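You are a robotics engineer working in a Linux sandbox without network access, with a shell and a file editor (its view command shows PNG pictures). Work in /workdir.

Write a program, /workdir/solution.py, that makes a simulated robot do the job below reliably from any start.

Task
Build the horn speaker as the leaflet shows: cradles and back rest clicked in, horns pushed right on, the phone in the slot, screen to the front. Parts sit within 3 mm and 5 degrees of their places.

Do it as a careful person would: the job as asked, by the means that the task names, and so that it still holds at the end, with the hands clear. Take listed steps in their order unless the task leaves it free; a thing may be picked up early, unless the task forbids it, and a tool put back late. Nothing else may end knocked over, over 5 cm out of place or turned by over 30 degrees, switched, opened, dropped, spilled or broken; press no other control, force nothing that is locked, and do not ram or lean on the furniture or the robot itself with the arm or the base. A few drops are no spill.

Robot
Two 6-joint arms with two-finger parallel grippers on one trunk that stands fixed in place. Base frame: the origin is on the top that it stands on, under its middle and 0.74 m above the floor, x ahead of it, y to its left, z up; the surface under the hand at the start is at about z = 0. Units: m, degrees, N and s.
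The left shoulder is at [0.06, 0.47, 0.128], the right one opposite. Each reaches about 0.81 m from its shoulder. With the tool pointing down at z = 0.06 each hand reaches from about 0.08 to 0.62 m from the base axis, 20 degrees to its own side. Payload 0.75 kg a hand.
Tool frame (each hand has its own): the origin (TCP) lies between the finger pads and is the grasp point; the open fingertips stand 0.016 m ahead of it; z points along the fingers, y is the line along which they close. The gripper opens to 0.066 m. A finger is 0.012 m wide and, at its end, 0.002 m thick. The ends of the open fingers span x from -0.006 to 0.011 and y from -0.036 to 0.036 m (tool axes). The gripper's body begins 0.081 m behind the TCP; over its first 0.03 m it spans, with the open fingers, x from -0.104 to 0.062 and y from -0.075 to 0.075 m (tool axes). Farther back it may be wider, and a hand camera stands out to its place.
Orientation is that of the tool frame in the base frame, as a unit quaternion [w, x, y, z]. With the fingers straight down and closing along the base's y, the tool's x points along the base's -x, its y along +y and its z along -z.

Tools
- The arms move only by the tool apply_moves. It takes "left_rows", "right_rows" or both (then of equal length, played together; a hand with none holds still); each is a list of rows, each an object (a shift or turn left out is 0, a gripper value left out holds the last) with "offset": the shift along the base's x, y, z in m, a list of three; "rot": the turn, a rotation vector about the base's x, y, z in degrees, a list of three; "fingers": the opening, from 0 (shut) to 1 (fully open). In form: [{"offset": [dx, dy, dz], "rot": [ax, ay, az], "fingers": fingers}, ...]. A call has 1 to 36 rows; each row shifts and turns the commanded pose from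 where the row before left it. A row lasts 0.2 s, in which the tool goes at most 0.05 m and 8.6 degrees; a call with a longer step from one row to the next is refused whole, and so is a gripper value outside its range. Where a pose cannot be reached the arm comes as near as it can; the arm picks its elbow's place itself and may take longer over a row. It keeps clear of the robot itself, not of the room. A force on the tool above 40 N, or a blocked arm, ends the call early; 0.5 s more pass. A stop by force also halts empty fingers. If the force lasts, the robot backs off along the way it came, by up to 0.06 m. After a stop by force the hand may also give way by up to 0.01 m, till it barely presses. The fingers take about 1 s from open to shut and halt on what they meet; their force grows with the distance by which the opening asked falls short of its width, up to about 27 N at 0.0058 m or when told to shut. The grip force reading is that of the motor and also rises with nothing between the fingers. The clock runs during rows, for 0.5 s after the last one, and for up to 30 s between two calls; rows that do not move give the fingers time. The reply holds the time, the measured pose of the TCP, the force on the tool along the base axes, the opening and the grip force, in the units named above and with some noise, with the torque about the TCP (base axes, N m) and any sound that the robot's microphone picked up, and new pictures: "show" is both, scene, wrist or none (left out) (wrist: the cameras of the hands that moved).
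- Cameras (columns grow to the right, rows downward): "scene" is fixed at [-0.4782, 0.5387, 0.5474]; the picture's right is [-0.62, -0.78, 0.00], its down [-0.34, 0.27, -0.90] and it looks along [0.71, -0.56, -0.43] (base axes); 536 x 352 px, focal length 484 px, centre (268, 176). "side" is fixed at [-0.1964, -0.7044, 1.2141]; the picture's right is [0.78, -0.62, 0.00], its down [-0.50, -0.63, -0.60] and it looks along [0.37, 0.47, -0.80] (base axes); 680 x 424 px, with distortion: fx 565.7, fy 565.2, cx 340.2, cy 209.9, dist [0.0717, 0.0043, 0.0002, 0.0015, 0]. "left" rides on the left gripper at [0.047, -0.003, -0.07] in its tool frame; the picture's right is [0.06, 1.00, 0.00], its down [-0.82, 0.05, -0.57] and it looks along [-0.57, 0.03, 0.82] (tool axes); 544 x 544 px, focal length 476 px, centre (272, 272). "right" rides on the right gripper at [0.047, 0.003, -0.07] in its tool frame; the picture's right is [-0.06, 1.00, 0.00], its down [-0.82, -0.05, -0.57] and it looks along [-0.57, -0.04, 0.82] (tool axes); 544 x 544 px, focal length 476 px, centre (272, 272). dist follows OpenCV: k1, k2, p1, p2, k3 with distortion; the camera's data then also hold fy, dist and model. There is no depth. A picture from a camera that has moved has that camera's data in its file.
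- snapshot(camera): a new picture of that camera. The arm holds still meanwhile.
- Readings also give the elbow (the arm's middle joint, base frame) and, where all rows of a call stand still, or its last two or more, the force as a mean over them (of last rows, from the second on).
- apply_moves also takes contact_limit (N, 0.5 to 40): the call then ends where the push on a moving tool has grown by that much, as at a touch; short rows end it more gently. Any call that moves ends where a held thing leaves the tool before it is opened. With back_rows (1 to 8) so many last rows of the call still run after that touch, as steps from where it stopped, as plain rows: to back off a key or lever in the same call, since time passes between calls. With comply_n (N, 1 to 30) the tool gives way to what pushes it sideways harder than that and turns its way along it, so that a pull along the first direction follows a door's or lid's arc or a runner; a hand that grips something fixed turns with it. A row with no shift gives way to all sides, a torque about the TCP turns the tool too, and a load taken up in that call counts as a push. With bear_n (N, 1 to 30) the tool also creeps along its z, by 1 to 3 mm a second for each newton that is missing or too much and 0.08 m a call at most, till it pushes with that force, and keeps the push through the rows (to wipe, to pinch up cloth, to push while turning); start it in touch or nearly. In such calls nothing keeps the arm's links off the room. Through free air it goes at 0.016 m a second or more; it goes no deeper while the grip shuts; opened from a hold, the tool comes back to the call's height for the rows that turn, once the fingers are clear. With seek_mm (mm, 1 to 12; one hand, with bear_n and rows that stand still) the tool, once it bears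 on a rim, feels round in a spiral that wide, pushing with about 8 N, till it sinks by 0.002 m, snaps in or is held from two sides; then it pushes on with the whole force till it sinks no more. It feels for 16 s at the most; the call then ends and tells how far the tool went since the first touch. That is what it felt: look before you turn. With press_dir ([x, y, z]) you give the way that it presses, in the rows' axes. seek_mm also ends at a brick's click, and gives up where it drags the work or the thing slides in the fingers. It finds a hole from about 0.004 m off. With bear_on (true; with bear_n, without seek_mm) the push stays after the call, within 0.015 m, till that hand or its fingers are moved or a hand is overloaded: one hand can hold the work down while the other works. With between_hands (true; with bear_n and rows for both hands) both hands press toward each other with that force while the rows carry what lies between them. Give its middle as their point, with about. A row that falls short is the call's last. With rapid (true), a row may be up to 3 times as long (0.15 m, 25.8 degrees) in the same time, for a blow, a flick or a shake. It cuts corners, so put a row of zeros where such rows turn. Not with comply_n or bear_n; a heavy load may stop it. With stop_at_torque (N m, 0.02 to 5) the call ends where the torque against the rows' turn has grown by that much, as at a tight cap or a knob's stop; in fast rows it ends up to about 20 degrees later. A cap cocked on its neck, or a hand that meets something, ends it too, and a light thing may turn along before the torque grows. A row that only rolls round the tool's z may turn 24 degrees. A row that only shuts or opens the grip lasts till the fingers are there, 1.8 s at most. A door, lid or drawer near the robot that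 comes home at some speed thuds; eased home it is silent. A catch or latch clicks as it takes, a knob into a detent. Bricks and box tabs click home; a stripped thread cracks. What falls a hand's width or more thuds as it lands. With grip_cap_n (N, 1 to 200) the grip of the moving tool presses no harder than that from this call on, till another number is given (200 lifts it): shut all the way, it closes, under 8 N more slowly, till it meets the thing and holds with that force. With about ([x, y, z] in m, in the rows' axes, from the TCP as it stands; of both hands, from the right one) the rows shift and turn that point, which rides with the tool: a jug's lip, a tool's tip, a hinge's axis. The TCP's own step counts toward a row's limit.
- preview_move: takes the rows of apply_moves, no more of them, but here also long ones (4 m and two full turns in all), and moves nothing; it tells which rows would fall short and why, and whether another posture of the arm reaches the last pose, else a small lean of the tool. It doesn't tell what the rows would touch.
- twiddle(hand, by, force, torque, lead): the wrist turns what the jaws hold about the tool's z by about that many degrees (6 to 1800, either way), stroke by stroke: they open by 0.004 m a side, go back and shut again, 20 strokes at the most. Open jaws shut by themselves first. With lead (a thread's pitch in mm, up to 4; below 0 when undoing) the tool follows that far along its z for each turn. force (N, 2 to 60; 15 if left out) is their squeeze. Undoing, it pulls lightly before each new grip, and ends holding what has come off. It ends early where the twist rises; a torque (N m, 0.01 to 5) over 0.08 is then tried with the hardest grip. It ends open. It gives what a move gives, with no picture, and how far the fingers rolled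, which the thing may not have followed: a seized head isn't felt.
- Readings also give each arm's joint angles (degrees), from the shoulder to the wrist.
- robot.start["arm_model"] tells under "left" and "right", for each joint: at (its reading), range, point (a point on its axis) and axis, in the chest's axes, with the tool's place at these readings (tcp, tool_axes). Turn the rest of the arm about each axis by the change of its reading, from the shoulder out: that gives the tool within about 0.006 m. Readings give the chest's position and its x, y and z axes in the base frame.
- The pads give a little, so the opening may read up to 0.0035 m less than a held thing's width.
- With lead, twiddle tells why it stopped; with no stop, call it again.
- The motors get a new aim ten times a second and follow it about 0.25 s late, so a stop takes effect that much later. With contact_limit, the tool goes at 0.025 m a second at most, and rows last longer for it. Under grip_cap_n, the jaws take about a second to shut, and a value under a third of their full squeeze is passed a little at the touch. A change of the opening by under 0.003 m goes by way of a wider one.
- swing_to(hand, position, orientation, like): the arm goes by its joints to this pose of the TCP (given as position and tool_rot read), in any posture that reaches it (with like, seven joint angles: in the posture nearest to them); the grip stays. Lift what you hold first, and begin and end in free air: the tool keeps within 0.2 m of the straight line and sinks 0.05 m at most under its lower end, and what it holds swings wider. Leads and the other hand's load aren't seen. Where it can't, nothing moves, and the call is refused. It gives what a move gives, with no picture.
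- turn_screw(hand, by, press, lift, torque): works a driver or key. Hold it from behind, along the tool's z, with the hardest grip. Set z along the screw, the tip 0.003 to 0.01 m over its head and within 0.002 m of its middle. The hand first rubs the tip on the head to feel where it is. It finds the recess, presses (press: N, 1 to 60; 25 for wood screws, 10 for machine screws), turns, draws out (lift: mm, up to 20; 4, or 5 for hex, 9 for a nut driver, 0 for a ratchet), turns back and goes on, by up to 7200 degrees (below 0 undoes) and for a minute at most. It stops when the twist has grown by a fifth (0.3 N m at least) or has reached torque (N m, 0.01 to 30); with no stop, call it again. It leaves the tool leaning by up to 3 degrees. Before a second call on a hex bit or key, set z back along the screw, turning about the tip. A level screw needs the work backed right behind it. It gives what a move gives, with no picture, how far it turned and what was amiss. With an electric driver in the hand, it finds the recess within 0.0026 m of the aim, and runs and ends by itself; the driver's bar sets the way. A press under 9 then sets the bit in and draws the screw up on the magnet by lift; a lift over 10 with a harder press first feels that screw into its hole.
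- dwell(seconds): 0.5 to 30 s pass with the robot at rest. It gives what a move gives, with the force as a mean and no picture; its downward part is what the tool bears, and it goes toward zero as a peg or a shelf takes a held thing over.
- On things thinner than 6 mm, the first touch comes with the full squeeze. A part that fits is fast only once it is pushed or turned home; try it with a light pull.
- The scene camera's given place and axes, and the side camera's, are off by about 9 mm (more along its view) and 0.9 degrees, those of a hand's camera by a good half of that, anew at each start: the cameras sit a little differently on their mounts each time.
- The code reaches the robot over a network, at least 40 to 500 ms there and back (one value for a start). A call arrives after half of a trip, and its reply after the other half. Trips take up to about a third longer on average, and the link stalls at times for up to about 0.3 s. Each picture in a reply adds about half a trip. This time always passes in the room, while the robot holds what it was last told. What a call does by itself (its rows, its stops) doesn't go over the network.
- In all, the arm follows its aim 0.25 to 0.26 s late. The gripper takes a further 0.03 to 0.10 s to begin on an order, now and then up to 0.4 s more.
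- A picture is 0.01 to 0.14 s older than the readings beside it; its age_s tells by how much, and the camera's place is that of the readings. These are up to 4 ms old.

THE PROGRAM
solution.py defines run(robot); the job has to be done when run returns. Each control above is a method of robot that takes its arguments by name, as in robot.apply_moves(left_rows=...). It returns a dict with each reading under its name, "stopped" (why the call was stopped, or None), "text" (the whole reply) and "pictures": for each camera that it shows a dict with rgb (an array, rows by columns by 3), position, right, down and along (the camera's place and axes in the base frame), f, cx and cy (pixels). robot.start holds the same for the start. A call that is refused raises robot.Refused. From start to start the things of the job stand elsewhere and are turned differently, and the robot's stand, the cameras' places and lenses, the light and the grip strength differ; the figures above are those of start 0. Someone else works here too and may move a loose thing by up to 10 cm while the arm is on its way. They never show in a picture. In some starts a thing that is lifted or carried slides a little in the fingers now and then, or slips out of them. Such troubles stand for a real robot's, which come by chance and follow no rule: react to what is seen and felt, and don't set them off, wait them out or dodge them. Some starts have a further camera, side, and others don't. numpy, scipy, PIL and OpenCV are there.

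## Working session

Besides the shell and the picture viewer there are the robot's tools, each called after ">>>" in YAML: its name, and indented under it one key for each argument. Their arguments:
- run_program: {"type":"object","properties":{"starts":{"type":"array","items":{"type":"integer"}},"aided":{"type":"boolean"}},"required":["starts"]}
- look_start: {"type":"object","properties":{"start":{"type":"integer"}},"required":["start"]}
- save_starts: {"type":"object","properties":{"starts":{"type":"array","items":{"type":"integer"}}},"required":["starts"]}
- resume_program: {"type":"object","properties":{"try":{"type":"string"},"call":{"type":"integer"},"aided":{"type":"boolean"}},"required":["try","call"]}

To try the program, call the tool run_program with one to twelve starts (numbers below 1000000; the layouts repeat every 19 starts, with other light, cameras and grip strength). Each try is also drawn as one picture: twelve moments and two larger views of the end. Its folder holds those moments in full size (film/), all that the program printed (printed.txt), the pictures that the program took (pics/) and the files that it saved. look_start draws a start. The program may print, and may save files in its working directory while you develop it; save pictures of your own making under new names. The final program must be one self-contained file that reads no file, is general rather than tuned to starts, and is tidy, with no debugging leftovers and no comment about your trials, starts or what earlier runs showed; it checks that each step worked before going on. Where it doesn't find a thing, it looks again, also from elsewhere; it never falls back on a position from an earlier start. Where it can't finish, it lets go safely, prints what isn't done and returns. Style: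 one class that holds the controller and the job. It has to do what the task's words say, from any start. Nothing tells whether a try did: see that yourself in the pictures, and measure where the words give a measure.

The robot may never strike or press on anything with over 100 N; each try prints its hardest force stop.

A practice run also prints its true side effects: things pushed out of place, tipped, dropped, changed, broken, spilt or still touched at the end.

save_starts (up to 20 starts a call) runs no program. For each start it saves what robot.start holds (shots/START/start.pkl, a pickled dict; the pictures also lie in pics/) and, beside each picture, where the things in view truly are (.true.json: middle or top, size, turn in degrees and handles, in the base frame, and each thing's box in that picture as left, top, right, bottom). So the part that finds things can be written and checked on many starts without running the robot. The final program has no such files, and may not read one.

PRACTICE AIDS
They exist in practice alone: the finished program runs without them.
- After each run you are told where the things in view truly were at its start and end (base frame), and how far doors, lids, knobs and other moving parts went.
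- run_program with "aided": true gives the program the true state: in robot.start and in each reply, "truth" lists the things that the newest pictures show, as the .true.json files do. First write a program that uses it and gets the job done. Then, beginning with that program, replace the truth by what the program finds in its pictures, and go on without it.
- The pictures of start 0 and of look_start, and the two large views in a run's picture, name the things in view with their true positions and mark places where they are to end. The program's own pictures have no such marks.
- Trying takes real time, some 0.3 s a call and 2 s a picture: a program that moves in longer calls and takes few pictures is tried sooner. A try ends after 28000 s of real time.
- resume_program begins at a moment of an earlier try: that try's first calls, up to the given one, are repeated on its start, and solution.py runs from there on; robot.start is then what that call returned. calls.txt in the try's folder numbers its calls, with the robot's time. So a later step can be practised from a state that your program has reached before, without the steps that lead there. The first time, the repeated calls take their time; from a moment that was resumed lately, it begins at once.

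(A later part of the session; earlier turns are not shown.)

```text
      right horn [ 0.87 -1.24 -1.24  2.42 -0.04  0.06] 
      back rest [ 0.01  0.05 -0.44  0.03 -0.21 -0.31] 
      phone [ 0.73 -0.01  0.07  0.04 -0.04  0.32]
checkpoint 11_end call 359
   cpu 148 t 1006
The horn speaker is built.

start 6: the program ran to its end; ended at 1155 s after 396 calls; force stops 0; side effects: none; picture: runs/030_start6/film.png
truly, at the start (base frame, m): grey sound duct middle [0.249, 0.222, 0.035], turned -17.0 degrees; orange horn middle [0.171, 0.33, 0.053], turned -90.0 degrees; orange horn middle [0.171, -0.22, 0.053], turned -90.0 degrees; teal phone middle [0.303, -0.01, 0.071], turned -90.0 degrees; notched cradle middle [0.283, -0.135, 0.04], turned -90.0 degrees; notched cradle middle [0.283, -0.19, 0.04], turned -90.0 degrees; padded back rest middle [0.293, 0.125, 0.073], turned -90.0 degrees; speaker leaflet middle [0.481, 0.106, 0.133], turned -94.0 degrees; speaker parts board middle [0.215, 0.055, 0.022], turned -90.0 degrees; slotted speaker base middle [0.18, 0.055, 0.015], turned -90.0 degrees
truly, at the end (base frame, m): grey sound duct middle [0.179, 0.055, 0.069], turned -90.0 degrees; orange horn middle [0.179, 0.147, 0.068], turned -180.0 degrees; orange horn middle [0.18, -0.037, 0.068], turned 0.0 degrees; teal phone middle [0.179, 0.055, 0.112], turned -89.0 degrees; notched cradle middle [0.18, 0.098, 0.043], turned 90.0 degrees; notched cradle middle [0.18, 0.012, 0.043], turned -90.0 degrees; padded back rest middle [0.202, 0.055, 0.076], turned -90.0 degrees; speaker leaflet middle [0.481, 0.106, 0.133], turned -94.0 degrees; slotted speaker base middle [0.18, 0.055, 0.015], turned -90.0 degrees; speaker parts board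 middle [0.215, 0.055, 0.022], turned -90.0 degrees
 2 [ 0.24 -0.33 -0.09] [-0.53  0.62  3.06] 1
   click left duct 3.5 [ 0.34 -0.43 -0.09] [-0.14  0.45  4.04] 2
   shut [-0.2   0.21 -3.28] [-0.07 -0.34  1.62] 1
   off 1
   click left duct 2 [-1.05 -1.49 -0.54] [-0.38 -0.55  3.43] 2
   shut [-1.25 -0.8  -1.55] [-0.14 -0.32  1.42] 2
   off 2
checkpoint 09_back_rest call 308
   cpu 137 t 880
   back rest left left cost 1.3 1.4 [ 0.  0. 95.] [ 0.  0. -1.] 64.0 [ 0.  0. 95.] [ 0.  0. -1.] 64.0
   pick 0.68 104 [ 0.07  0.16  0.07  0.06 -0.17 -0.21]
   present 0.70 417 [-0.34 -0.26 -0.32  0.26 -0.09  0.08] [0.86 0.86 0.95]
   above [-2.99 -0.19  1.38]
   touch [-2.72 -0.02 -3.53] [ 0.13 -0.18  0.79]
   push [ 0.66  0.7  -3.97] [-0.02 -0.89 -0.89] [-6.26  0.07  0.19]
   upright [ 0.07  0.6  -0.53 -0.34 -0.16 -0.29] [-0.52 -0.53  2.65] 3
   result 0.71 [-0.15  0.14 -0.76 -0.08  0.38 -0.05] t 961 clicks 3
checkpoint 10_phone call 338
   cpu 148 t 961
   phone left left cost 0.1 0.1 [ 0.  0. 98.] [ 0. -0. -1.] 28.0 [ 0.  0. 98.] [ 0. -0. -1.] 28.0
   pick 0.79 50 [ 2.03 -2.88 -1.47 -1.27 -0.88 -0.15]
   present 0.77 514 [ 4.44  0.43  8.99 -0.16  1.55  0.  ] [0.92 0.9  0.95]
   above [-0.34 -0.4  44.19 -0.12  0.14 -0.17]
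   slide [-0.24  0.47 34.57  0.12 -0.26  0.2 ] [ 1.1  -0.21  0.1 ] False 3
   slide [-0.4   1.7  20.97  0.28 -0.1   0.12] [-0.42 -1.8   0.4 ] False 3
   slide [-0.57  0.98  9.06 -0.12  0.48  0.2 ] [-0.4  0.  -0.3] False 3
   slide [-0.07  0.68  0.22  0.04 -0.01  0.17] [ 1.09 -1.11 -0.4 ] False 3
   glance [ 0.65  1.54  0.17  0.47 -0.36  0.12]
   result 0.84 [ 0.29  0.84  0.25  0.64 -0.89  0.41] t 1065 clicks 3
checkpoint 11_fast call 374
   cpu 163 t 1065
   inspect 3 
      left cradle [-0.01  0.08  0.16 -0.05 -0.07  0.02] 
      right cradle [ 0.04  0.03  0.17  0.12 -0.06  0.26] 
      duct [-0.2   0.12  0.15 -0.03 -0.06  0.35] 
      left horn [-0.43  0.88 -1.11 -2.31 -0.05  0.06] 
      right horn [ 0.16 -0.84 -1.19  2.49 -0.05  0.23] 
      back rest [ 0.05  0.08 -0.55  0.04 -0.07 -0.15] 
      phone [-0.62  0.04  0.11  0.02 -0.02  0.46]
   inspect 3 
      left cradle [-0.04  0.08  0.17 -0.05 -0.06  0.02] 
      right cradle [ 0.01  0.01  0.14  0.16 -0.07  0.28] 
      duct [-0.23  0.13  0.11 -0.01 -0.09  0.36] 
      left horn [-0.45  0.87 -1.14 -2.28 -0.08  0.07] 
      right horn [ 0.12 -0.85 -1.25  2.48 -0.06  0.22] 
      back rest [ 0.03  0.1  -0.54  0.09 -0.16 -0.13] 
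      phone [-0.7   0.05  0.05  0.01 -0.04  0.49]
checkpoint 12_end call 395
   cpu 169 t 1147
The horn speaker is built.

start 7: the program ran to its end; ended at 1680 s after 605 calls; force stops 0; side effects: none; picture: runs/030_start7/film.png
truly, at the start (base frame, m): grey sound duct middle [0.157, 0.219, 0.035], turned 23.0 degrees; orange horn middle [0.171, 0.33, 0.053], turned -90.0 degrees; orange horn middle [0.171, -0.22, 0.053], turned -90.0 degrees; teal phone middle [0.303, -0.01, 0.071], turned -90.0 degrees; notched cradle middle [0.283, -0.135, 0.04], turned -90.0 degrees; notched cradle middle [0.283, -0.19, 0.04], turned -90.0 degrees; padded back rest middle [0.293, 0.125, 0.073], turned -90.0 degrees; speaker leaflet middle [0.478, 0.129, 0.133], turned -83.0 degrees; speaker parts board middle [0.215, 0.055, 0.022], turned -90.0 degrees; slotted speaker base middle [0.18, 0.055, 0.015], turned -90.0 degrees
truly, at the end (base frame, m): grey sound duct middle [0.182, 0.048, 0.073], turned 89.0 degrees; orange horn middle [0.183, 0.146, 0.079], turned -180.0 degrees; orange horn middle [0.182, -0.051, 0.062], turned 3.0 degrees; teal phone middle [0.181, 0.044, 0.116], turned -91.0 degrees; notched cradle middle [0.182, 0.095, 0.051], turned 90.0 degrees; notched cradle middle [0.181, 0.008, 0.043], turned -90.0 degrees; padded back rest middle [0.203, 0.054, 0.076], turned -90.0 degrees; speaker leaflet middle [0.478, 0.129, 0.133], turned -83.0 degrees; slotted speaker base middle [0.181, 0.054, 0.015], turned -90.0 degrees; speaker parts board middle [0.215, 0.054, 0.022], turned -90.0 degrees
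t left cost 5.7 4.9 [  0. -57.  -0.] [ 0.    0.17 -0.98] 58.0 [  0. -57.  -0.] [ 0.    0.17 -0.98] 58.0
   pick 0.90 185 [-0.08 -0.08 -0.04 -0.03  0.02 -0.13]
Trying again: the fingers missed the duct.
checkpoint 22_duct call 528
   cpu 247 t 1512
   duct left left cost 5.8 4.9 [  0. -57.  -0.] [ 0.    0.17 -0.98] 58.0 [  0. -57.  -0.] [ 0.    0.17 -0.98] 58.0
   pick 0.90 186 [ 0.02 -0.05 -0.07 -0.05  0.04  0.15]
Trying again: the fingers missed the duct.
checkpoint 23_duct call 538
   cpu 251 t 1533
   duct left left cost 5.7 4.5 [  0. -57.  -0.] [ 0.    0.17 -0.98] 58.0 [  0. -57.  -0.] [ 0.    0.17 -0.98] 64.0
   pick 0.91 187 [ 0.08  0.05  0.07 -0.01 -0.07  0.15]
Trying again: the fingers missed the duct.
checkpoint 24_duct call 548
   cpu 255 t 1553
   duct left left cost 5.7 4.5 [  0. -57.  -0.] [ 0.    0.17 -0.98] 58.0 [  0. -57.  -0.] [ 0.    0.17 -0.98] 58.0
   pick 0.92 183 [-0.03 -0.35 -0.05  0.11 -0.02 -0.14]
Trying again: the fingers missed the duct.
checkpoint 25_duct call 558
   cpu 260 t 1574
   duct left left cost 3.4 2.7 [  0. -57.  -0.] [ 0.    0.17 -0.98] 64.0 [  0. -57.  -0.] [ 0.    0.17 -0.98] 64.0
   pick 0.88 182 [-0.03  0.16 -0.03 -0.05  0.07  0.03]
Trying again: the fingers missed the duct.
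checkpoint 26_duct call 568
   cpu 264 t 1596
   duct left left cost 3.3 2.7 [  0. -57.  -0.] [ 0.    0.17 -0.98] 64.0 [  0. -57.  -0.] [ 0.    0.17 -0.98] 64.0
   pick 0.89 184 [ 0.06 -0.03 -0.01 -0.02 -0.05 -0.01]
Trying again: the fingers missed the duct.
checkpoint 27_duct call 577
   cpu 268 t 1615
   duct left left cost 3.4 2.7 [  0. -57.  -0.] [ 0.    0.17 -0.98] 64.0 [  0. -57.  -0.] [ 0.    0.17 -0.98] 64.0
   pick 0.93 178 [-0.09  0.03  0.03  0.02 -0.1  -0.43]
Trying again: the fingers missed the duct.
checkpoint 28_duct call 586
   cpu 272 t 1635
   duct left left cost 3.5 2.8 [  0. -57.  -0.] [ 0.    0.17 -0.98] 64.0 [  0. -57.  -0.] [ 0.    0.17 -0.98] 64.0
   pick 0.91 188 [-0.04 -0.   -0.07 -0.02  0.26  0.38]
Trying again: the fingers missed the duct.
checkpoint 29_duct call 595
   cpu 277 t 1655
   duct left left cost 3.4 2.7 [  0. -57.  -0.] [ 0.    0.17 -0.98] 64.0 [  0. -57.  -0.] [ 0.    0.17 -0.98] 64.0
   pick 0.92 186 [ 0.01  0.19  0.09  0.03 -0.21 -0.56]
Giving up: the fingers missed the duct.
checkpoint 30_end call 604
   cpu 281 t 1673
Not done: the duct isn't mounted; the left horn isn't mounted; the right horn isn't mounted; the phone isn't mounted; the left cradle isn't quite in its place; a tab isn't clicked in.

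start 8: the program ran to its end; ended at 1070 s after 419 calls; force stops 0; side effects: none; picture: runs/030_start8/film.png
truly, at the start (base frame, m): grey sound duct middle [0.261, 0.24, 0.035], turned -90.0 degrees; orange horn middle [0.17, 0.23, 0.053], turned -90.0 degrees; orange horn middle [0.171, -0.32, 0.053], turned -90.0 degrees; teal phone middle [0.303, -0.11, 0.071], turned -90.0 degrees; notched cradle middle [0.283, -0.235, 0.04], turned -90.0 degrees; notched cradle middle [0.283, -0.29, 0.04], turned -90.0 degrees; padded back rest middle [0.293, 0.025, 0.073], turned -90.0 degrees; speaker parts board middle [0.215, -0.045, 0.022], turned -90.0 degrees; speaker leaflet middle [0.48, -0.022, 0.133], turned -95.0 degrees; slotted speaker base middle [0.18, -0.045, 0.015], turned -90.0 degrees
truly, at the end (base frame, m): grey sound duct middle [0.179, -0.053, 0.069], turned -90.0 degrees; orange horn middle [0.179, 0.04, 0.067], turned 180.0 degrees; orange horn middle [0.179, -0.144, 0.068], turned 0.0 degrees; teal phone middle [0.178, -0.054, 0.112], turned -90.0 degrees; notched cradle middle [0.18, -0.009, 0.043], turned 90.0 degrees; notched cradle middle [0.179, -0.095, 0.043], turned -90.0 degrees; padded back rest middle [0.202, -0.052, 0.076], turned -90.0 degrees; slotted speaker base middle [0.18, -0.052, 0.015], turned -90.0 degrees; speaker parts board middle [0.215, -0.052, 0.022], turned -90.0 degrees
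.2  -2.36] [-0.04 -1.18  1.57] 2
   off 2
checkpoint 12_back_rest call 325
   cpu 166 t 798
   back rest right right cost 1.3 1.3 [ 0.  0. 95.] [ 0.  0. -1.] 64.0 [ 0.  0. 95.] [ 0.  0. -1.] 64.0
   pick 0.65 86 [ 0.16 -0.09 -0.04 -0.09 -0.21 -0.09]
   present 0.73 440 [ 0.22 -0.91 -0.58  0.5   0.02  0.01] [0.83 0.86 0.95]
   above [-3.36 -0.    2.21]
   touch [-2.34  0.12 -2.08] [0.26 0.41 1.  ]
   push [-1.94  0.65 -3.79] [ 0.37 -1.74 -0.88] [-7.06  0.08  0.35]
   push [ 0.93  0.18 -4.7 ] [ 0.45 -3.04  2.59] [-6.6  -0.02  0.35]
   upright [-0.3   0.85 -0.26 -0.63  0.08  0.29] [1.64 0.35 2.59] 3
   result 0.70 [ 0.04  0.17 -0.37 -0.1   0.22  0.3 ] t 879 clicks 3
checkpoint 13_phone call 356
   cpu 179 t 879
   phone right right cost 0.2 0.1 [ 0.  0. 98.] [ 0.  0. -1.] 28.0 [ 0.  0. 98.] [ 0.  0. -1.] 28.0
   pick 0.76 65 [-2.35  0.92 -0.41  0.66  1.13 -0.06]
   present 0.81 545 [ 1.23 -1.21 -0.25  0.65  0.67  0.08] [0.95 0.9  0.96]
   above [ 0.35  0.06 43.54  0.03 -0.05 -0.15]
   slide [-0.31 -0.09 35.55 -0.05 -0.13 -0.14] [0.  0.  0.7] False 3
   slide [-0.3  -0.49 22.75 -0.05  0.04  0.12] [1.   0.21 0.5 ] False 3
   slide [-0.43 -0.93 10.35  0.03  0.12 -0.1 ] [ 1.41 -0.88  0.8 ] False 2
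   slide [ 0.18 -1.04  5.19 -0.29 -0.05 -0.42] [0.59 0.51 3.2 ] True 2
   slide [ 0.13 -1.48  5.38 -0.21 -0.13 -0.42] [-0.88 -1.41 -1.  ] True 1
   glance [ 0.55 -3.42  0.39 -1.06 -0.29 -0.41]
   result 0.90 [-0.18 -2.64  0.19 -0.52 -0.68 -0.07] t 965 clicks 1
checkpoint 14_fast call 389
   cpu 195 t 965
   inspect 1 
      left cradle [-0.03 -0.1   0.12  0.04 -0.03  0.09] 
      right cradle [-0.09 -0.19  0.16  0.13 -0.02  0.33] 
      duct [-0.56 -1.02  0.06  0.02 -0.07 -0.01] 
      left horn [-0.84  0.8  -1.29 -2.44  0.03  0.12] 
      right horn [-0.57 -1.37 -1.21  2.26 -0.03  0.5 ] 
      back rest [ 0.05 -0.14 -0.47  0.04 -0.11  0.36] 
      phone [-1.15 -1.93  0.03  0.04  0.02 -0.12]
   click left duct 2 [-1.34 -0.71 -0.3 ] [-0.2   0.57  3.61] 3
   shut [-2.12 -1.68 -3.73] [-0.1   0.12  1.8 ] 3
   off 3
   inspect 3 
      left cradle [-0.03  0.03  0.12 -0.04 -0.02  0.1 ] 
      right cradle [-0.02 -0.03  0.15  0.12 -0.04  0.3 ] 
      duct [-0.47 -0.98  0.08 -0.   -0.04  0.05] 
      left horn [-0.82  1.06 -1.46 -2.74  0.03  0.15] 
      right horn [-0.4  -1.33 -1.17  2.24  0.03  0.53] 
      back rest [ 0.03 -0.09 -0.47  0.02 -0.12  0.31] 
      phone [-1.11 -1.86  0.05  0.03  0.03 -0.04]
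checkpoint 15_end call 418
   cpu 203 t 1062
The horn speaker is built.

start 10: the program ran to its end; ended at 964 s after 388 calls; force stops 0; side effects: none; picture: runs/030_start10/film.png
truly, at the start (base frame, m): grey sound duct middle [0.297, 0.223, 0.035], turned 100.0 degrees; orange horn middle [0.171, 0.23, 0.053], turned -90.0 degrees; orange horn middle [0.171, -0.32, 0.053], turned -90.0 degrees; teal phone middle [0.303, -0.11, 0.071], turned -90.0 degrees; notched cradle middle [0.283, -0.235, 0.04], turned -90.0 degrees; notched cradle middle [0.283, -0.29, 0.04], turned -90.0 degrees; padded back rest middle [0.293, 0.025, 0.073], turned -90.0 degrees; speaker leaflet middle [0.468, 0.029, 0.133], turned -84.0 degrees; speaker parts board middle [0.215, -0.045, 0.022], turned -90.0 degrees; slotted speaker base middle [0.18, -0.045, 0.015], turned -90.0 degrees
truly, at the end (base frame, m): grey sound duct middle [0.18, -0.045, 0.069], turned 90.0 degrees; orange horn middle [0.18, 0.046, 0.068], turned 180.0 degrees; orange horn middle [0.181, -0.137, 0.068], turned 0.0 degrees; teal phone middle [0.18, -0.044, 0.112], turned -90.0 degrees; notched cradle middle [0.18, -0.003, 0.043], turned -90.0 degrees; notched cradle middle [0.18, -0.089, 0.043], turned -90.0 degrees; padded back rest middle [0.202, -0.045, 0.076], turned -90.0 degrees; slotted speaker base middle [0.18, -0.046, 0.015], turned -90.0 degrees; speaker parts board middle [0.215, -0.046, 0.022], turned -90.0 degrees; speaker leaflet middle [0.468, 0.029, 0.133], turned -84.0 degrees
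     right horn [ 0.35 -0.01 -0.52  0.48 -0.08 -0.02]
   click left duct 2 [-0.48 -0.05 -0.4 ] [-0.49 -0.12  3.46] 2
   shut [-0.77  0.25 -2.34] [0.01 0.54 1.65] 2
   off 2
checkpoint 07_back_rest call 291
   cpu 119 t 696
   back rest left left cost 1.3 1.4 [ 0.  0. 95.] [ 0.  0. -1.] 64.0 [ 0.  0. 95.] [ 0.  0. -1.] 64.0
   pick 0.77 145 [-0.24  0.35  0.3   0.28  0.12 -0.11]
   present 0.73 448 [-0.46 -0.53 -0.31  0.23 -0.17 -0.02] [0.79 0.86 0.93]
   above [-2.58 -1.55  3.97]
   touch [-2.39 -0.21 -3.14] [ 0.25 -0.76  0.87]
   push [ 0.97  0.76 -3.96] [-0.98  1.44 -0.91] [-6.5  -0.07  0.27]
   upright [-0.36  0.38 -0.35 -0.54 -0.02 -0.28] [-1.14  1.95  3.59] 3
   result 0.78 [-0.11  0.25 -0.18  0.15  0.19 -0.34] t 771 clicks 3
checkpoint 08_phone call 323
   cpu 131 t 771
   phone right right cost 0.2 0.1 [ 0.  0. 98.] [ 0.  0. -1.] 28.0 [ 0.  0. 98.] [ 0.  0. -1.] 28.0
   pick 0.78 70 [-1.54  0.34 -0.71 -0.07  0.75 -0.01]
   present 0.79 531 [ 1.03 -0.94 -0.47  0.46 -0.14  0.11] [0.95 0.9  0.95]
   above [ 0.83  0.69 43.76 -0.03  0.04 -0.12]
   slide [ 1.11  0.34 35.35 -0.03  0.04 -0.12] [ 1.49  4.5  -0.7 ] False 3
   slide [-0.59 -1.22 21.53  0.04  0.13  0.12] [ 1.19  3.5  -0.4 ] False 3
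   slide [ 0.82 -1.32  9.91 -0.02 -0.27  0.32] [ 0.2  0.6 -0.2] False 3
   slide [ 0.42 -1.91  0.01 -0.29  0.29 -0.17] [-0.6 -0.6  2.5] False 3
   glance [ 1.14 -2.23  0.04 -0.84  0.09 -0.18]
   result 0.93 [ 0.95  1.45  0.11 -0.22 -0.22 -0.27] t 865 clicks 2
checkpoint 09_fast call 359
   cpu 145 t 865
   inspect 2 
      left cradle [ 0.03  0.09  0.06  0.03 -0.03 -0.07] 
      right cradle [-0.03 -0.01  0.16  0.16 -0.05  0.13] 
      duct [ 0.13  0.8   0.14 -0.02 -0.07  0.04] 
      left horn [ 0.25  0.82 -1.07 -2.13 -0.03 -0.07] 
      right horn [ 0.51 -0.57 -0.95  1.72 -0.04  0.02] 
      back rest [ 0.08  0.09 -0.37  0.06 -0.14 -0.39] 
      phone [ 0.66  1.7   0.14 -0.04  0.01 -0.29]
   click left duct 2 [-1.67  0.67 -0.63] [-0.34 -0.13  3.79] 3
   shut [-1.79  1.17 -2.35] [-0.09  0.64  1.13] 3
   off 3
   inspect 3 
      left cradle [-0.01  0.06  0.1  -0.   -0.02 -0.07] 
      right cradle [-0.01  0.05  0.13 -0.01 -0.07  0.15] 
      duct [ 0.12  0.75  0.14  0.01 -0.09  0.06] 
      left horn [ 0.24  0.79 -1.02 -2.1  -0.07 -0.06] 
      right horn [ 0.53 -0.59 -1.08  1.88 -0.05  0.05] 
      back rest [ 0.05  0.12 -0.44  0.06 -0.16 -0.41] 
      phone [ 0.6   1.63  0.14 -0.01 -0.03 -0.31]
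checkpoint 10_end call 387
   cpu 151 t 957
The horn speaker is built.

start 11: the program ran to its end; ended at 2125 s after 789 calls; force stops 0; side effects: none; picture: runs/030_start11/film.png
truly, at the start (base frame, m): grey sound duct middle [0.367, 0.221, 0.031], turned -11.0 degrees; orange horn middle [0.171, 0.23, 0.053], turned -90.0 degrees; orange horn middle [0.171, -0.32, 0.053], turned -90.0 degrees; teal phone middle [0.303, -0.11, 0.071], turned -90.0 degrees; notched cradle middle [0.283, -0.235, 0.04], turned -90.0 degrees; notched cradle middle [0.283, -0.29, 0.04], turned -90.0 degrees; padded back rest middle [0.293, 0.025, 0.073], turned -90.0 degrees; speaker leaflet middle [0.477, -0.053, 0.133], turned -93.0 degrees; speaker parts board middle [0.215, -0.045, 0.022], turned -90.0 degrees; slotted speaker base middle [0.18, -0.045, 0.015], turned -90.0 degrees
truly, at the end (base frame, m): grey sound duct middle [0.181, -0.049, 0.069], turned -90.0 degrees; orange horn middle [0.182, 0.052, 0.066], turned 180.0 degrees; orange horn middle [0.183, -0.145, 0.067], turned 3.0 degrees; teal phone middle [0.182, -0.05, 0.112], turned 90.0 degrees; notched cradle middle [0.181, -0.006, 0.043], turned -90.0 degrees; notched cradle middle [0.181, -0.092, 0.043], turned -90.0 degrees; padded back rest middle [0.203, -0.049, 0.076], turned -89.0 degrees; slotted speaker base middle [0.181, -0.049, 0.015], turned -90.0 degrees; speaker parts board middle [0.216, -0.048, 0.022], turned -90.0 degrees; speaker leaflet middle [0.477, -0.053, 0.133], turned -93.0 degrees
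 [-2.53  0.52] [ 0.51 -1.4   0.36] [-1.99  3.07  4.18] [-0.07 -2.95  0.49] 1
   press [-2.8   1.83] [ 1.04 -2.39  0.28] [ 1.03 -1.51 -0.11] [ 0.37  0.58 -0.31] 1
   press [-1.67  0.86] [ 1.02 -0.95  0.21] [-1.21  4.89  2.82] [-0.2  -4.77  2.29] 1
   inspect 1 
      left cradle [-0.15 -0.09  0.19  0.16 -0.02 -0.21] 
      right cradle [-0.07  0.68  0.07 -1.48 -0.05  0.21] 
      duct [ 0.38  0.65  0.16  0.04 -0.02 -0.01] 
      back rest [ 0.06 -0.35 -0.71  0.19 -0.04  0.54] 
      phone [ 1.13 -0.18  0.15 -0.01 -0.03 -0.11] 
      left horn [-0.   -0.25 -0.34 -0.    0.03 -0.12] 
      right horn [-0.17  0.82 -0.39  0.1   0.02  0.13]
   click left duct 2 [-0.28  1.24  0.17] [-0.38 -0.33  3.45] 3
   shut [-0.89  2.28 -3.01] [0.08 1.99 0.78] 3
   off 3
checkpoint 19_fast call 717
   cpu 284 t 1926
   inspect 3 
      left cradle [-0.07  0.03  0.19 -0.13 -0.01 -0.13] 
      right cradle [-0.04 -0.03  0.08 -0.06 -0.05  0.17] 
      duct [ 0.29 -0.37  0.16  0.05 -0.07  0.1 ] 
      back rest [ 0.03 -0.18 -0.59  0.11 -0.11  0.48] 
      phone [ 1.08 -0.34  0.15  0.03 -0.01  0.12] 
      left horn [-0.18  3.27 -1.49 -2.88  0.    0.  ] 
      right horn [-0.28 -3.06 -1.5   2.86  0.04 -0.42]
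   press [1.96 4.61] [ 0.68 -1.72  0.42] [-0.18  1.03  1.01] [-0.74 -1.76  0.16] 1
   press [-0.66 -0.5 ] [ 0.8  -0.7   0.28] [-0.64  3.83  0.  ] [-0.02 -4.01  2.04] 1
   press [-0.74 -0.43] [ 0.62 -0.4   0.52] [ 0.46  0.1  -1.86] [1.3  0.96 0.39] 1
   inspect 2 
      left cradle [-0.05  0.15  0.22 -0.07 -0.08 -0.11] 
      right cradle [-0.24  0.25  0.12 -0.13 -0.1   0.02] 
      duct [ 0.16 -0.6   0.21  0.09 -0.1  -0.48] 
      back rest [ 0.03 -0.08 -0.65  0.04 -0.15  0.51] 
      phone [ 0.94 -0.4   0.19  0.06 -0.04 -0.41] 
      left horn [ 1.24  1.16 -1.02 -2.32  0.02 -0.5 ] 
      right horn [-1.03  0.15 -0.59  0.58  0.01 -0.16]
   click left duct 2 [-0.57  0.36 -0.09] [-0.1  -0.56  3.4 ] 3
   shut [-1.19  1.18 -1.74] [-0.16 -0.72  1.79] 3
   off 3
   inspect 3 
      left cradle [-0.06 -0.01  0.17 -0.09 -0.04  0.08] 
      right cradle [-0.02 -0.03  0.05  0.1  -0.13  0.09] 
      duct [ 0.24  0.15  0.12  0.02 -0.11  0.04] 
      back rest [ 0.   -0.08 -0.44  0.09 -0.23  0.41] 
      phone [ 1.16 -0.71  0.07  0.04 -0.02  0.09] 
      left horn [ 0.72 10.46 -2.58 -4.19 -0.07 -0.23] 
      right horn [ 1.67 -5.01 -1.73  3.04 -0.06  2.57]
checkpoint 20_end call 788
   cpu 301 t 2114
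Not done: the left horn isn't quite in its place; the right horn isn't quite in its place.

start 13: the program ran to its end; ended at 1602 s after 456 calls; force stops 0; side effects: none; picture: runs/030_start13/film.png
truly, at the start (base frame, m): grey sound duct middle [0.283, 0.315, 0.035], turned -72.0 degrees; orange horn middle [0.171, 0.33, 0.053], turned -90.0 degrees; orange horn middle [0.171, -0.22, 0.053], turned -90.0 degrees; teal phone middle [0.303, -0.01, 0.071], turned -90.0 degrees; notched cradle middle [0.283, -0.135, 0.04], turned -90.0 degrees; notched cradle middle [0.283, -0.19, 0.04], turned -90.0 degrees; padded back rest middle [0.276, 0.017, 0.019], turned -4.0 degrees; speaker leaflet middle [0.459, -0.04, 0.133], turned -86.0 degrees; speaker parts board middle [0.215, 0.055, 0.022], turned -90.0 degrees; slotted speaker base middle [0.18, 0.055, 0.015], turned -90.0 degrees
truly, at the end (base frame, m): grey sound duct middle [0.179, 0.055, 0.069], turned -90.0 degrees; orange horn middle [0.18, 0.145, 0.068], turned 180.0 degrees; orange horn middle [0.179, -0.037, 0.068], turned 0.0 degrees; teal phone middle [0.303, -0.01, 0.071], turned -90.0 degrees; notched cradle middle [0.18, 0.098, 0.043], turned 90.0 degrees; notched cradle middle [0.18, 0.012, 0.043], turned -90.0 degrees; padded back rest middle [0.276, 0.017, 0.019], turned -4.0 degrees; slotted speaker base middle [0.18, 0.055, 0.015], turned -90.0 degrees; speaker parts board middle [0.215, 0.055, 0.022], turned -90.0 degrees; speaker leaflet middle [0.492, -0.077, 0.133], turned -92.0 degrees
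.29  26.68  26.74] [ 0.98  0.15 -0.14] 0.13 2.54 295
   hunt back rest [217.42  29.22  23.41] [ 0.97 -0.23  0.01] 0.11 1.80 196
   hunt back rest [219.32   9.81  19.69] [0.94 0.31 0.12] 0.10 1.92 183
   hunt back rest [212.85  -5.56  35.64] [-0.98 -0.08  0.17] 0.13 1.80 285
   hunt back rest [217.01  12.86  29.86] [0.99 0.13 0.02] 0.13 1.93 188
Trying again: the back rest is nowhere to be seen.
checkpoint 10_back_rest call 340
   cpu 251 t 1046
   hunt back rest [216.6   11.81  21.6 ] [ 0.98 -0.18 -0.02] 0.20 0.95 194
   hunt back rest [219.1    8.06  39.65] [-1.    0.09  0.04] 0.17 1.88 474
   hunt back rest [222.73  10.49  19.7 ] [0.98 0.17 0.06] 0.17 2.56 359
   hunt back rest [223.5   16.56  28.74] [-0.94  0.3   0.15] 0.14 1.69 280
   hunt back rest [233.09  13.27  26.56] [-1.    0.01  0.09] 0.17 1.64 350
   hunt back rest [238.58   9.21  23.35] [-0.96 -0.23  0.17] 0.12 1.58 276
   hunt back rest [240.7    3.56  26.31] [-0.98 -0.13  0.17] 0.19 1.34 365
Trying again: the back rest is nowhere to be seen.
checkpoint 11_back_rest call 399
   cpu 370 t 1334
   hunt back rest [ 95.74 -37.58  19.2 ] [ 0.93 -0.28  0.24] 0.84 1.39 788
Trying again: the back rest can't be brought to its place as it lies.
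checkpoint 12_back_rest call 407
   cpu 381 t 1370
   hunt back rest [ 95.78 -37.58  19.17] [ 0.93 -0.28  0.24] 0.83 1.33 779
Trying again: the back rest can't be brought to its place as it lies.
checkpoint 13_back_rest call 415
   cpu 394 t 1405
   hunt back rest [ 95.78 -37.58  19.18] [ 0.93 -0.28  0.24] 0.84 1.34 795
Trying again: the back rest can't be brought to its place as it lies.
checkpoint 14_back_rest call 423
   cpu 409 t 1441
   hunt back rest [ 95.75 -37.57  19.17] [ 0.93 -0.28  0.24] 0.84 1.36 788
Trying again: the back rest can't be brought to its place as it lies.
checkpoint 15_back_rest call 431
   cpu 422 t 1479
   hunt back rest [ 95.79 -37.6   19.14] [ 0.93 -0.28  0.24] 0.78 1.33 738
Trying again: the back rest can't be brought to its place as it lies.
checkpoint 16_back_rest call 439
   cpu 436 t 1515
   hunt back rest [ 95.77 -37.59  19.16] [ 0.93 -0.28  0.24] 0.82 1.38 776
Trying again: the back rest can't be brought to its place as it lies.
checkpoint 17_back_rest call 447
   cpu 449 t 1552
   hunt back rest [ 95.78 -37.59  19.18] [ 0.93 -0.28  0.24] 0.84 1.36 788
Giving up: the back rest can't be brought to its place as it lies.
checkpoint 18_end call 455
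   cpu 459 t 1589
Not done: the back rest isn't mounted; the phone isn't mounted.

start 14: the program ran to its end; ended at 3230 s after 1018 calls; force stops 0; side effects: none; picture: runs/030_start14/film.png
truly, at the start (base frame, m): grey sound duct middle [0.351, 0.354, 0.031], turned 140.0 degrees; orange horn middle [0.171, 0.33, 0.053], turned -90.0 degrees; orange horn middle [0.171, -0.22, 0.053], turned -90.0 degrees; teal phone middle [0.303, -0.01, 0.071], turned -90.0 degrees; notched cradle middle [0.283, -0.135, 0.04], turned -90.0 degrees; notched cradle middle [0.283, -0.19, 0.04], turned -90.0 degrees; padded back rest middle [0.293, 0.125, 0.073], turned -90.0 degrees; speaker parts board middle [0.215, 0.055, 0.022], turned -90.0 degrees; slotted speaker base middle [0.18, 0.055, 0.015], turned -90.0 degrees; speaker leaflet middle [0.475, -0.016, 0.133], turned -87.0 degrees
truly, at the end (base frame, m): grey sound duct middle [0.18, 0.058, 0.073], turned 91.0 degrees; orange horn middle [0.179, 0.156, 0.08], turned -180.0 degrees; orange horn middle [0.185, -0.047, 0.061], turned 6.0 degrees; teal phone middle [0.18, 0.054, 0.116], turned -88.0 degrees; notched cradle middle [0.178, 0.105, 0.051], turned 91.0 degrees; notched cradle middle [0.181, 0.01, 0.043], turned -90.0 degrees; padded back rest middle [0.202, 0.056, 0.076], turned -90.0 degrees; slotted speaker base middle [0.18, 0.056, 0.015], turned -90.0 degrees; speaker parts board middle [0.215, 0.056, 0.022], turned -90.0 degrees
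7 -0.16] 0.30 0.08 107
   hunt left cradle [ 267.34 -209.13   51.72] [0.45 0.83 0.34] 0.10 0.15 63
   hunt left cradle [ 273.04 -210.08   48.34] [-0.78  0.57  0.25] 0.08 0.11 86
   hunt left cradle [ 285.86 -187.14    9.16] [-0.11  0.99  0.07] 0.08 0.30 58
   hunt left cradle [ 287.09 -198.38   27.55] [-0.49  0.8   0.35] 0.08 0.32 62
   hunt left cradle [ 281.62 -197.36   25.17] [-0.36  0.87  0.33] 0.09 0.51 75
   hunt left cradle [ 264.7  -197.51   20.17] [-0.43  0.89  0.17] 0.06 0.46 61
Trying again: the left cradle is nowhere to be seen.
checkpoint 18_left_cradle call 802
   cpu 573 t 2331
   hunt left cradle [ 252.43 -179.3    17.75] [-0.26 -0.96  0.07] 0.24 -0.47 86
   hunt left cradle [ 258.28 -211.08   41.62] [0.01 0.35 0.94] 0.11 0.13 82
   hunt left cradle [ 292.28 -136.98   22.69] [-0.46  0.87 -0.15] 0.09 0.09 17
Trying again: the left cradle is nowhere to be seen.
checkpoint 19_left_cradle call 846
   cpu 628 t 2504
   hunt left cradle [ 298.38 -202.64   28.87] [ 0.51 -0.81  0.27] 0.27 0.04 89
   hunt left cradle [ 270.81 -154.13   14.02] [-0.26  0.95 -0.18] 0.08 0.12 25
   hunt left cradle [ 272.53 -154.76    9.78] [-0.2   0.98  0.07] 0.07 0.28 43
   hunt left cradle [ 289.17 -145.94   25.44] [0.58 0.81 0.04] 0.15 0.23 53
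   hunt left cradle [ 284.78 -193.92   25.12] [ 0.48  0.86 -0.16] 0.09 0.37 49
   hunt left cradle [ 271.05 -206.62   48.23] [0.32 0.28 0.91] 0.12 0.39 100
   hunt left cradle [ 289.43 -187.95   48.47] [ 0.37  0.69 -0.62] 0.10 0.25 60
Trying again: the left cradle is nowhere to be seen.
checkpoint 20_left_cradle call 906
   cpu 729 t 2750
   hunt left cradle [ 8.66 73.38 48.07] [-0.07  0.06  1.  ] 0.40 0.00 67
Trying again: the left cradle is nowhere to be seen.
checkpoint 21_left_cradle call 941
   cpu 780 t 2896
   hunt left cradle [ 316.9  -179.29   15.22] [0.27 0.93 0.25] 0.13 0.25 46
   hunt left cradle [ 285.39 -172.25   29.42] [-0.02  0.93  0.36] 0.06 0.29 30
   hunt left cradle [ 286.33 -171.82   26.84] [-0.24  0.87  0.43] 0.09 0.46 72
Trying again: the left cradle is nowhere to be seen.
checkpoint 22_left_cradle call 982
   cpu 856 t 3075
   hunt left cradle [24.99 19.19 54.83] [-0.92  0.21 -0.32] 0.28 -0.02 76
Giving up: the left cradle is nowhere to be seen.
checkpoint 23_end call 1017
   cpu 905 t 3219
Not done: the left cradle isn't mounted; the duct isn't mounted; the left horn isn't mounted; the right horn isn't mounted; the phone isn't mounted; the right cradle isn't quite in its place; a tab isn't clicked in.
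```

```bash
cd /workdir
for s in 7 14; do echo == $s; grep -vE "^      |cpu|hunt" runs/030_start$s/printed.txt | cut -c1-150 | awk '/checkpoint 03/{p=1} p' | head -95; done
```

```text
== 7
checkpoint 03_duct call 99
   duct left left cost 0.4 0.1 [ 0.  0. -2.] [ 0.  0. -1.] 64.0 [ 0.  0. -2.] [ 0.  0. -1.] 64.0
   pick 0.98 253 [-0.23  0.12 -0.05 -0.23  0.36 -0.  ]
   present 0.79 1096 [ 0.44 -0.11 -0.09 -0.29  0.58 -0.13] [0.85 0.73 0.97]
   above [-1.56  0.26 30.58  0.15 -0.24  0.05]
   slide [-1.61  0.57 23.28  0.06 -0.17 -0.08] [-0.51 -0.9   0.1 ] False 2
   slide [-0.21  0.44 10.5   0.13 -0.09 -0.44] [0.61 1.1  0.6 ] False 2
   slide [-0.44  0.79  0.19  0.06 -0.04 -0.15] [-0.5 -0.1  1. ] True 1
   glance [-0.38  2.69  0.76  0.68  0.06 -0.07]
   result 0.79 [-0.25  3.11  0.31  0.27 -0.39  0.08] t 386 clicks 1
checkpoint 04_left_horn call 128
   left horn left left cost 0.3 0.2 [26.  0.  0.] [ 0.  0. -1.] 66.0 [26.  0.  0.] [ 0.  0. -1.] 64.0
   pick 0.20 15 [-3.28 21.46 -0.17 -3.67  2.97  1.42]
Trying again: the left horn isn't where it was.
checkpoint 05_left_horn call 131
   left horn left left cost 0.4 0.1 [26. -0.  0.] [ 0. -1.  0.] 66.0 [26. -0.  0.] [ 0. -1.  0.] 64.0
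   pick 1.00 75 [-0.04 -0.43  0.17  0.08 -0.48  0.07]
Trying again: the left arm finds no free way.
checkpoint 06_left_horn call 148
   left horn left left cost 0.0 2.7 [26.41  0.05  0.  ] [ 0. -1.  0.] 0 [26.41  0.05  0.  ] [ 0. -1.  0.] 64.0
Trying again: the left arm finds no free way.
checkpoint 07_left_horn call 148
   left horn left left cost 0.0 5.2 [26.41  0.05  0.  ] [ 0. -1.  0.] 0 [26.41  0.05  0.  ] [ 0. -1.  0.] 64.0
Trying again: the left arm finds no free way.
checkpoint 08_left_horn call 148
   left horn left left cost 0.0 7.7 [26.41  0.05  0.  ] [ 0. -1.  0.] 0 [26.41  0.05  0.  ] [ 0. -1.  0.] 64.0
Trying again: the left arm finds no free way.
checkpoint 09_left_horn call 148
   left horn left left cost 0.0 10.2 [26.41  0.05  0.  ] [ 0. -1.  0.] 0 [26.41  0.05  0.  ] [ 0. -1.  0.] 64.0
Trying again: the left arm finds no free way.
checkpoint 10_left_horn call 148
   left horn left left cost 0.0 12.7 [26.41  0.05  0.  ] [ 0. -1.  0.] 0 [26.41  0.05  0.  ] [ 0. -1.  0.] 64.0
Trying again: the left arm finds no free way.
checkpoint 11_left_horn call 148
Trying again: the left horn can't be brought to its place as it lies.
checkpoint 12_left_horn call 153
   left horn left left cost 0.3 0.1 [26. -0.  0.] [ 0. -1.  0.] 66.0 [26. -0.  0.] [ 0. -1.  0.] 64.0
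   pick 1.00 75 [ 0.18 -0.28 -0.06 -0.25 -0.33  0.01]
   present 0.68 183 [ 0.84  0.02 -0.03  0.12 -0.21  0.21] [0.89 0.89]
   before [ 0.09 41.84 -0.01 -0.18  0.14 -0.11]
   before [ 0.07 38.68 -1.34  0.17 -0.03  0.13]
   before [-2.24 33.92  0.    0.15  0.63  0.59]
   before [ 0.54 34.17  0.37 -0.06 -0.28 -0.36]
   on 27.75 [-0.83 29.91 -0.42  0.32  0.23 -0.07] [-0.93  1.85 69.11] [-0.43  2.12 -0.74] 1
   on 19.75 [-0.29 22.17  0.92  0.41 -0.06  0.64] [-0.62 -0.54 69.05] [-0.64  2.04 -0.23] 0
   on 9 [-0.53 12.49  0.33  0.44  0.17  0.03] [-0.9  -0.64 69.11] [ 0.09  2.27 -0.09] 0
   on 0.5 [0.34 5.35 0.8  0.49 0.   0.25] [-1.   -1.89 69.18] [-0.64  2.19 -0.67] 1
   result 0.89 [ 0.27  1.28 -1.59 -2.78 -0.06 -0.12] t 602 clicks 1
checkpoint 13_right_horn call 194
   right horn right right cost 0.3 0.1 [26.  0.  0.] [ 0.  0. -1.] 66.0 [26.  0.  0.] [ 0.  0. -1.] 64.0
   pick 1.00 79 [-0.16 -0.3   0.25  0.05  0.08 -0.07]
   present 0.76 212 [ 0.57  0.24 -0.66 -0.19 -0.39  0.51] [0.88 0.96]
   before [  2.36 -40.38  -0.37  -0.12   0.27  -0.22]
   before [ -0.13 -38.28  -0.8   -0.27   0.26   0.18]
   before [  0.17 -34.91  -0.17  -0.25  -0.07   0.08]
   on 27.75 [ -0.03 -29.05  -0.11  -0.73  -0.09  -0.29] [-0.99  0.03 69.17] [-0.62 -3.31 -0.56] 1
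   on 19.75 [ -0.53 -21.84  -0.04  -0.1    0.12  -0.26] [-0.98  1.86 69.08] [-0.71 -2.87 -0.71] 1
   on 9 [ -0.71 -12.85   0.51   0.5   -0.09  -0.18] [-1.09  1.67 69.12] [-0.39 -3.15 -0.57] 1
   on 0.5 [ 0.07 -1.59  0.21 -0.52  0.02 -0.05] [-1.07  1.54 69.1 ] [-1.   -3.21 -0.21] 1
   result 0.99 [-0.49  0.14 -0.47 -0.12 -0.07 -0.05] t 681 clicks 0
checkpoint 14_fast call 229
   inspect 0 
Trying again: the fingers missed the right horn.
checkpoint 15_fast call 263
   inspect 0 
   press [ 5.41 -0.97] [-0.33 -1.39  0.71] [ 0.28 -0.34  0.19] [ 0.02 -1.35  0.25] 0
   press [-0.83  0.07] [-0.24  0.23  0.31] [-0.28  4.21  2.63] [-0.04 -2.86  0.72] 1
   press [-0.58 -0.72] [-0.39  0.47  0.43] [ 0.73 -0.44 -1.59] [-0.18 -2.21  0.46] 0
   press [2.97 0.25] [0.01 1.24 0.35] [ 1.09 -2.06  0.12] [ 0.64  3.07 -0.82] 0
   press [-1.77  0.05] [ 0.03 -1.25  0.28] [-0.24  2.96  1.19] [-0.35 -3.77  1.26] 0
   press [-1.95  0.08] [-0.01 -0.76  0.21] [-0.36  2.93  1.85] [-0.34 -3.57  1.12] 0
   press [ 2.84 -0.61] [-0.09 -0.59  0.24] [ 0.23 -2.26  0.34] [-0.04 -1.93  0.65] 0
   inspect 0 
   press [ 2.62 -0.48] [-0.26 -0.28  0.94] [0.15 0.21 2.56] [ 0.11 -0.95  0.19] 0
   press [-1.11  0.06] [-0.19 -1.19  0.46] [-0.47  2.75  0.26] [-1.4  -2.47  0.36] 0
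   press [-1.05 -0.21] [-0.28 -0.76  0.43] [ 0.09 -0.81 -1.66] [-1.15 -1.66  0.26] 0
   press [ 0.72 -0.53] [ 0.17 -0.42  0.29] [ 1.16 -2.43  0.05] [-1.06 -1.14  0.39] 0
   press [-1.35  0.11] [ 0.68 -0.96  0.28] [-1.19  4.86  4.31] [-0.82 -2.27  1.72] 0
   press [-1.24 -0.24] [ 0.84 -0.51  0.33] [-0.06  1.68  0.29] [-0.61 -1.59  1.04] 0
   press [ 2.02 -0.61] [ 0.82 -0.39  0.32] [ 1.72 -2.14  0.11] [-0.25 -1.11  1.18] 0
   inspect 0 
   click left duct 2 [ 0.16  0.14 -0.1 ] [-0.29  0.01  3.01] 2
   shut [-0.06  0.24 -0.9 ] [ 0.07 -0.09  1.33] 2
   off 2
checkpoint 16_back_rest call 391
   back rest left left cost 1.3 1.4 [ 0.  0. 95.] [ 0.  0. -1.] 64.0 [ 0.  0. 95.] [ 0.  0. -1.] 64.0
   pick 0.68 94 [-0.1   0.14  0.12  0.08 -0.21 -0.27]
   present 0.73 441 [-0.24  0.12 -0.47 -0.01 -0.14 -0.16] [0.84 0.83 0.97]
   above [-2.92  0.43  1.38]
   touch [-2.71 -0.   -2.62] [-0.04 -0.45  0.8 ]
   push [ 0.66 -0.31 -4.35] [-0.99 -1.22  0.5 ] [-6.37 -0.02 -0.1 ]
   upright [ 0.41  0.93 -0.32 -0.57  0.04 -0.06] [-1.22 -0.33  3.  ] 3
   result 0.72 [ 0.04  0.22 -0.84  0.17  0.35 -0.45] t 1163 clicks 3
checkpoint 17_phone call 423
   phone left left cost 0.1 0.1 [ 0.  0. 98.] [ 0. -0. -1.] 28.0 [ 0.  0. 98.] [ 0. -0. -1.] 28.0
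== 14
checkpoint 03_duct call 94
   duct left left cost 0.2 0.1 [ 0. -0. -2.] [ 0. -0. -1.] 64.0 [ 0. -0. -2.] [ 0. -0. -1.] 64.0
   pick 0.94 273 [ 0.27  0.55 -0.3  -0.36 -0.15 -0.1 ]
   present 0.76 1152 [-0.53 -0.1   4.09 -0.01  0.52 -0.03] [0.8  0.83 0.95]
   above [ 0.43  1.67 30.69  0.46 -0.02 -0.5 ]
   slide [-0.27  2.84 28.53  0.78 -0.03 -0.5 ] [-0.62  1.29 -0.3 ] True 2
   slide [-0.84  1.9  28.71  0.62  0.14 -0.18] [0.6  0.21 0.1 ] True 1
   glance [-0.6   1.69 28.82  2.06 -0.17 -0.01]
   feel [-0.03 -1.35 28.02  1.17 -0.23  0.23] [ 0.41 -0.91 -0.01] 2
   slide [ 0.47 -0.23 20.43 -0.67  0.25  0.75] [ 0.75 -2.99  0.1 ] False 2
   slide [0.66 1.29 6.38 0.13 0.07 0.25] [-0.5  -0.11  0.3 ] False 1
   slide [ 0.76  0.97  1.38  0.21 -0.01  0.17] [-0.02  1.6   0.6 ] True 0
   slide [ 0.89  0.9   1.39  0.28 -0.09  0.17] [0.08 1.5  1.2 ] True 0
   glance [-0.07  1.18  0.24 -0.03  0.29  0.26]
   result 0.81 [-0.06  1.16 -0.08 -0.04 -0.15  0.15] t 335 clicks 0
checkpoint 04_left_horn call 130
   left horn left left cost 0.2 0.1 [26.  0.  0.] [ 0.  0. -1.] 66.0 [26.  0.  0.] [ 0.  0. -1.] 66.0
   pick 1.00 79 [ 0.32  0.47  0.07  0.04 -0.14 -0.14]
   present 0.67 188 [ 0.72 -0.25 -0.49 -0.24 -0.04 -0.55] [0.9  0.95]
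   before [-0.65 42.09 -0.44  0.09  0.27 -0.41]
   before [-0.45 39.04 -0.78  0.33  0.01 -0.24]
   before [-0.44 35.76 -1.22  0.41  0.07  0.25]
   before [-0.06 32.41  0.14 -0.32  0.02  0.09]
   on 27.75 [ 0.2  29.28 -0.33  0.64 -0.26  0.23] [-0.49  0.17 69.18] [-0.21  2.54  1.16] 0
   on 19.75 [ 0.17 25.73 -0.08  0.81 -0.06  0.36] [-0.25 -3.53 69.78] [-0.53  5.35  3.06] 0
Trying again: the left horn didn't go into its place.
checkpoint 05_left_horn call 158
   left horn left left cost 0.0 2.6 [26.84 -0.08 -0.89] [ 0. -0. -1.] 0 [26.84 -0.08 -0.89] [ 0. -0. -1.] 66.0
   present 0.65 184 [ 0.25 -0.17  0.02  0.23 -0.46  0.08] [0.93 0.94]
   before [-1.44 41.1  -2.44  0.12 -0.08 -0.47]
   before [-0.75 37.25 -1.42  0.29  0.23  0.5 ]
   before [-0.82 34.1  -0.56  0.04 -0.01  0.02]
   on 27.75 [ 0.4  28.81 -0.64  0.27 -0.22  0.15] [-0.35 -0.05 69.74] [-0.42  2.74 -0.46] 0
   on 19.75 [ 0.13 22.16 -0.6  -0.07 -0.07  0.52] [-0.3  -2.6  69.84] [-0.59  2.86  0.16] 0
   on 9 [-0.04 11.27 -0.26 -0.11  0.08  0.63] [-0.32 -1.35 69.59] [-0.39  2.68 -0.49] 0
   on 0.5 [-0.49  4.09 -0.14  0.08  0.09  0.38] [-0.47 -2.46 69.89] [-0.34  3.05  0.45] 1
   result 0.96 [-0.55  0.94 -1.71 -2.56 -0.01  0.07] t 434 clicks 1
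checkpoint 06_right_horn call 182
   right horn right right cost 0.3 0.0 [26.  0.  0.] [ 0.  0. -1.] 66.0 [26.  0.  0.] [ 0.  0. -1.] 64.0
   pick 1.00 73 [-0.29 -0.05  0.25  0.12 -0.13 -0.12]
   present 0.65 157 [-0.17  0.15  2.24  0.18 -4.14  0.08] [0.89 0.97]
   before [  0.54 -43.06  -1.22   0.08   0.11  -0.03]
   before [  0.64 -36.54  -0.28  -0.16   0.17  -0.09]
   before [  0.56 -35.25  -0.07  -0.16   0.17  -0.03]
   on 27.75 [  0.06 -27.47   1.52  -0.37  -0.2   -0.15] [-0.55 -2.1  69.86] [-0.54 -3.03 -0.5 ] 1
   on 19.75 [ -0.22 -20.19   0.21  -0.28   0.17   0.31] [-0.87 -0.75 69.73] [-0.41 -3.31 -0.5 ] 1
   on 9 [  0.71 -10.1    0.47  -0.34   0.14   0.52] [-0.79 -0.32 69.73] [-0.8  -3.33 -0.56] 1
   on 0.5 [ 0.66 -2.81 -0.32  0.07 -0.04  0.1 ] [-0.63  0.23 69.7 ] [-0.78 -3.35  0.45] 0
   result 0.89 [ 0.04 -1.03  0.34  1.68 -0.1  -0.15] t 501 clicks 0
checkpoint 07_fast call 217
   inspect 0 
   press [2.67 1.17] [0.82 0.11 1.93] [-0.31 -0.15 -0.1 ] [-0.   -0.48  0.09] 0
   press [ 0.18 -0.12] [ 0.9  -0.47  0.57] [-0.81  1.74  1.16] [-0.52 -2.64  0.05] 1
   inspect 0 
   click left duct 2 [ 0.53 -0.05  0.32] [-1.55 -0.42  4.86] 2
   shut [ 1.03  0.25 -0.2 ] [-0.63 -1.06  1.56] 2
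   off 2
checkpoint 08_back_rest call 276
   back rest left left cost 1.3 1.3 [ 0.  0. 95.] [ 0.  0. -1.] 64.0 [ 0.  0. 95.] [ 0.  0. -1.] 64.0
   pick 0.72 134 [-0.47  0.37  0.24  0.13  0.22 -0.06]
   present 0.73 454 [-3.36  0.18  4.33 -0.17 -2.02 -0.12] [0.84 0.88 0.97]
   above [-1.75  0.1   1.93]
   touch [-3.11 -0.32 -4.03] [ 0.   -0.65  0.92]
   push [ 0.88  0.62 -4.23] [-0.19 -1.02 -0.33] [-6.51  0.47 -0.09]
   upright [-0.1   0.94 -0.65 -0.31 -0.1  -0.35] [-1.01  0.6   2.42] 3
   result 0.73 [ 0.04  0.56 -0.77 -0.04  0.19 -0.35] t 708 clicks 3
checkpoint 09_phone call 308
   phone left left cost 0.1 0.1 [ 0.  0. 98.] [ 0. -0. -1.] 28.0 [ 0.  0. 98.] [ 0. -0. -1.] 28.0
   pick 0.75 48 [ 0.36  1.47 -1.27  1.18  0.07  0.11]
   present 0.68 460 [-1.13  1.27 -1.53 -0.63 -1.01  0.05] [0.92 0.86 0.9 ]
   above [-0.62  0.35 43.74  0.15  0.01 -0.01]
   slide [-1.59 -0.26 41.26 -0.42 -0.06 -0.02] [ 1.15 -2.98  3.7 ] False 3
   slide [-1.19 -0.39 41.22 -0.74 -0.21 -0.02] [-0.2  0.2  2.4] True 1
   glance [-2.69  4.15 41.27  0.22  0.29 -0.06]
   feel [-0.96  2.52 40.85  0.05 -0.2  -0.06] [-0.06  0.71  1.91] 1
   slide [-0.55  2.   40.93 -0.12 -0.36 -0.06] [0.29 0.5  1.4 ] True 2
   glance [-2.88  5.93 41.45  0.99  0.25 -0.11]
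   feel [-1.32  0.82 28.84  0.25  0.02 -0.3 ] [ 0.03 -1.08  0.02] 3
   slide [-1.59  5.49 11.42  0.9   0.01 -0.01] [-0.08 -1.5   0.5 ] False 2
   slide [-1.94  6.13  0.69  1.39  0.16 -0.03] [ 0.37  1.71 -0.2 ] True 1
   glance [-1.    8.8   1.17  1.96 -0.38  0.05]
   result 0.74 [-0.3   3.    0.42  0.58 -0.94 -0.09] t 806 clicks 1
checkpoint 10_fast call 347
   inspect 1 
   press [2.89 4.32] [-0.79 -0.05  0.79] [-0.17  1.15 -0.26] [ 0.35 -0.54  0.03] 1
   press [-0.36  0.36] [-0.25  0.46  0.3 ] [-0.97  2.67  0.44] [-0.28 -2.63  0.57] 1
   inspect 1 
   click left duct 2 [-0.52  1.35  0.59] [-0.11 -0.1   3.89] 3
   shut [-0.73  1.83 -0.81] [ 0.11 -0.25  1.19] 3
   off 3
   inspect 3 
checkpoint 11_fast call 418
   inspect 3 
   press [ 7.48 12.04] [-0.18 -0.36  1.53] [ 0.2  -0.7   0.01] [ 1.26  1.82 -0.32] 2
   press [-0.6  -0.57] [0.06 0.   0.46] [-1.22  4.51  2.31] [-0.29 -3.99  1.21] 1
```

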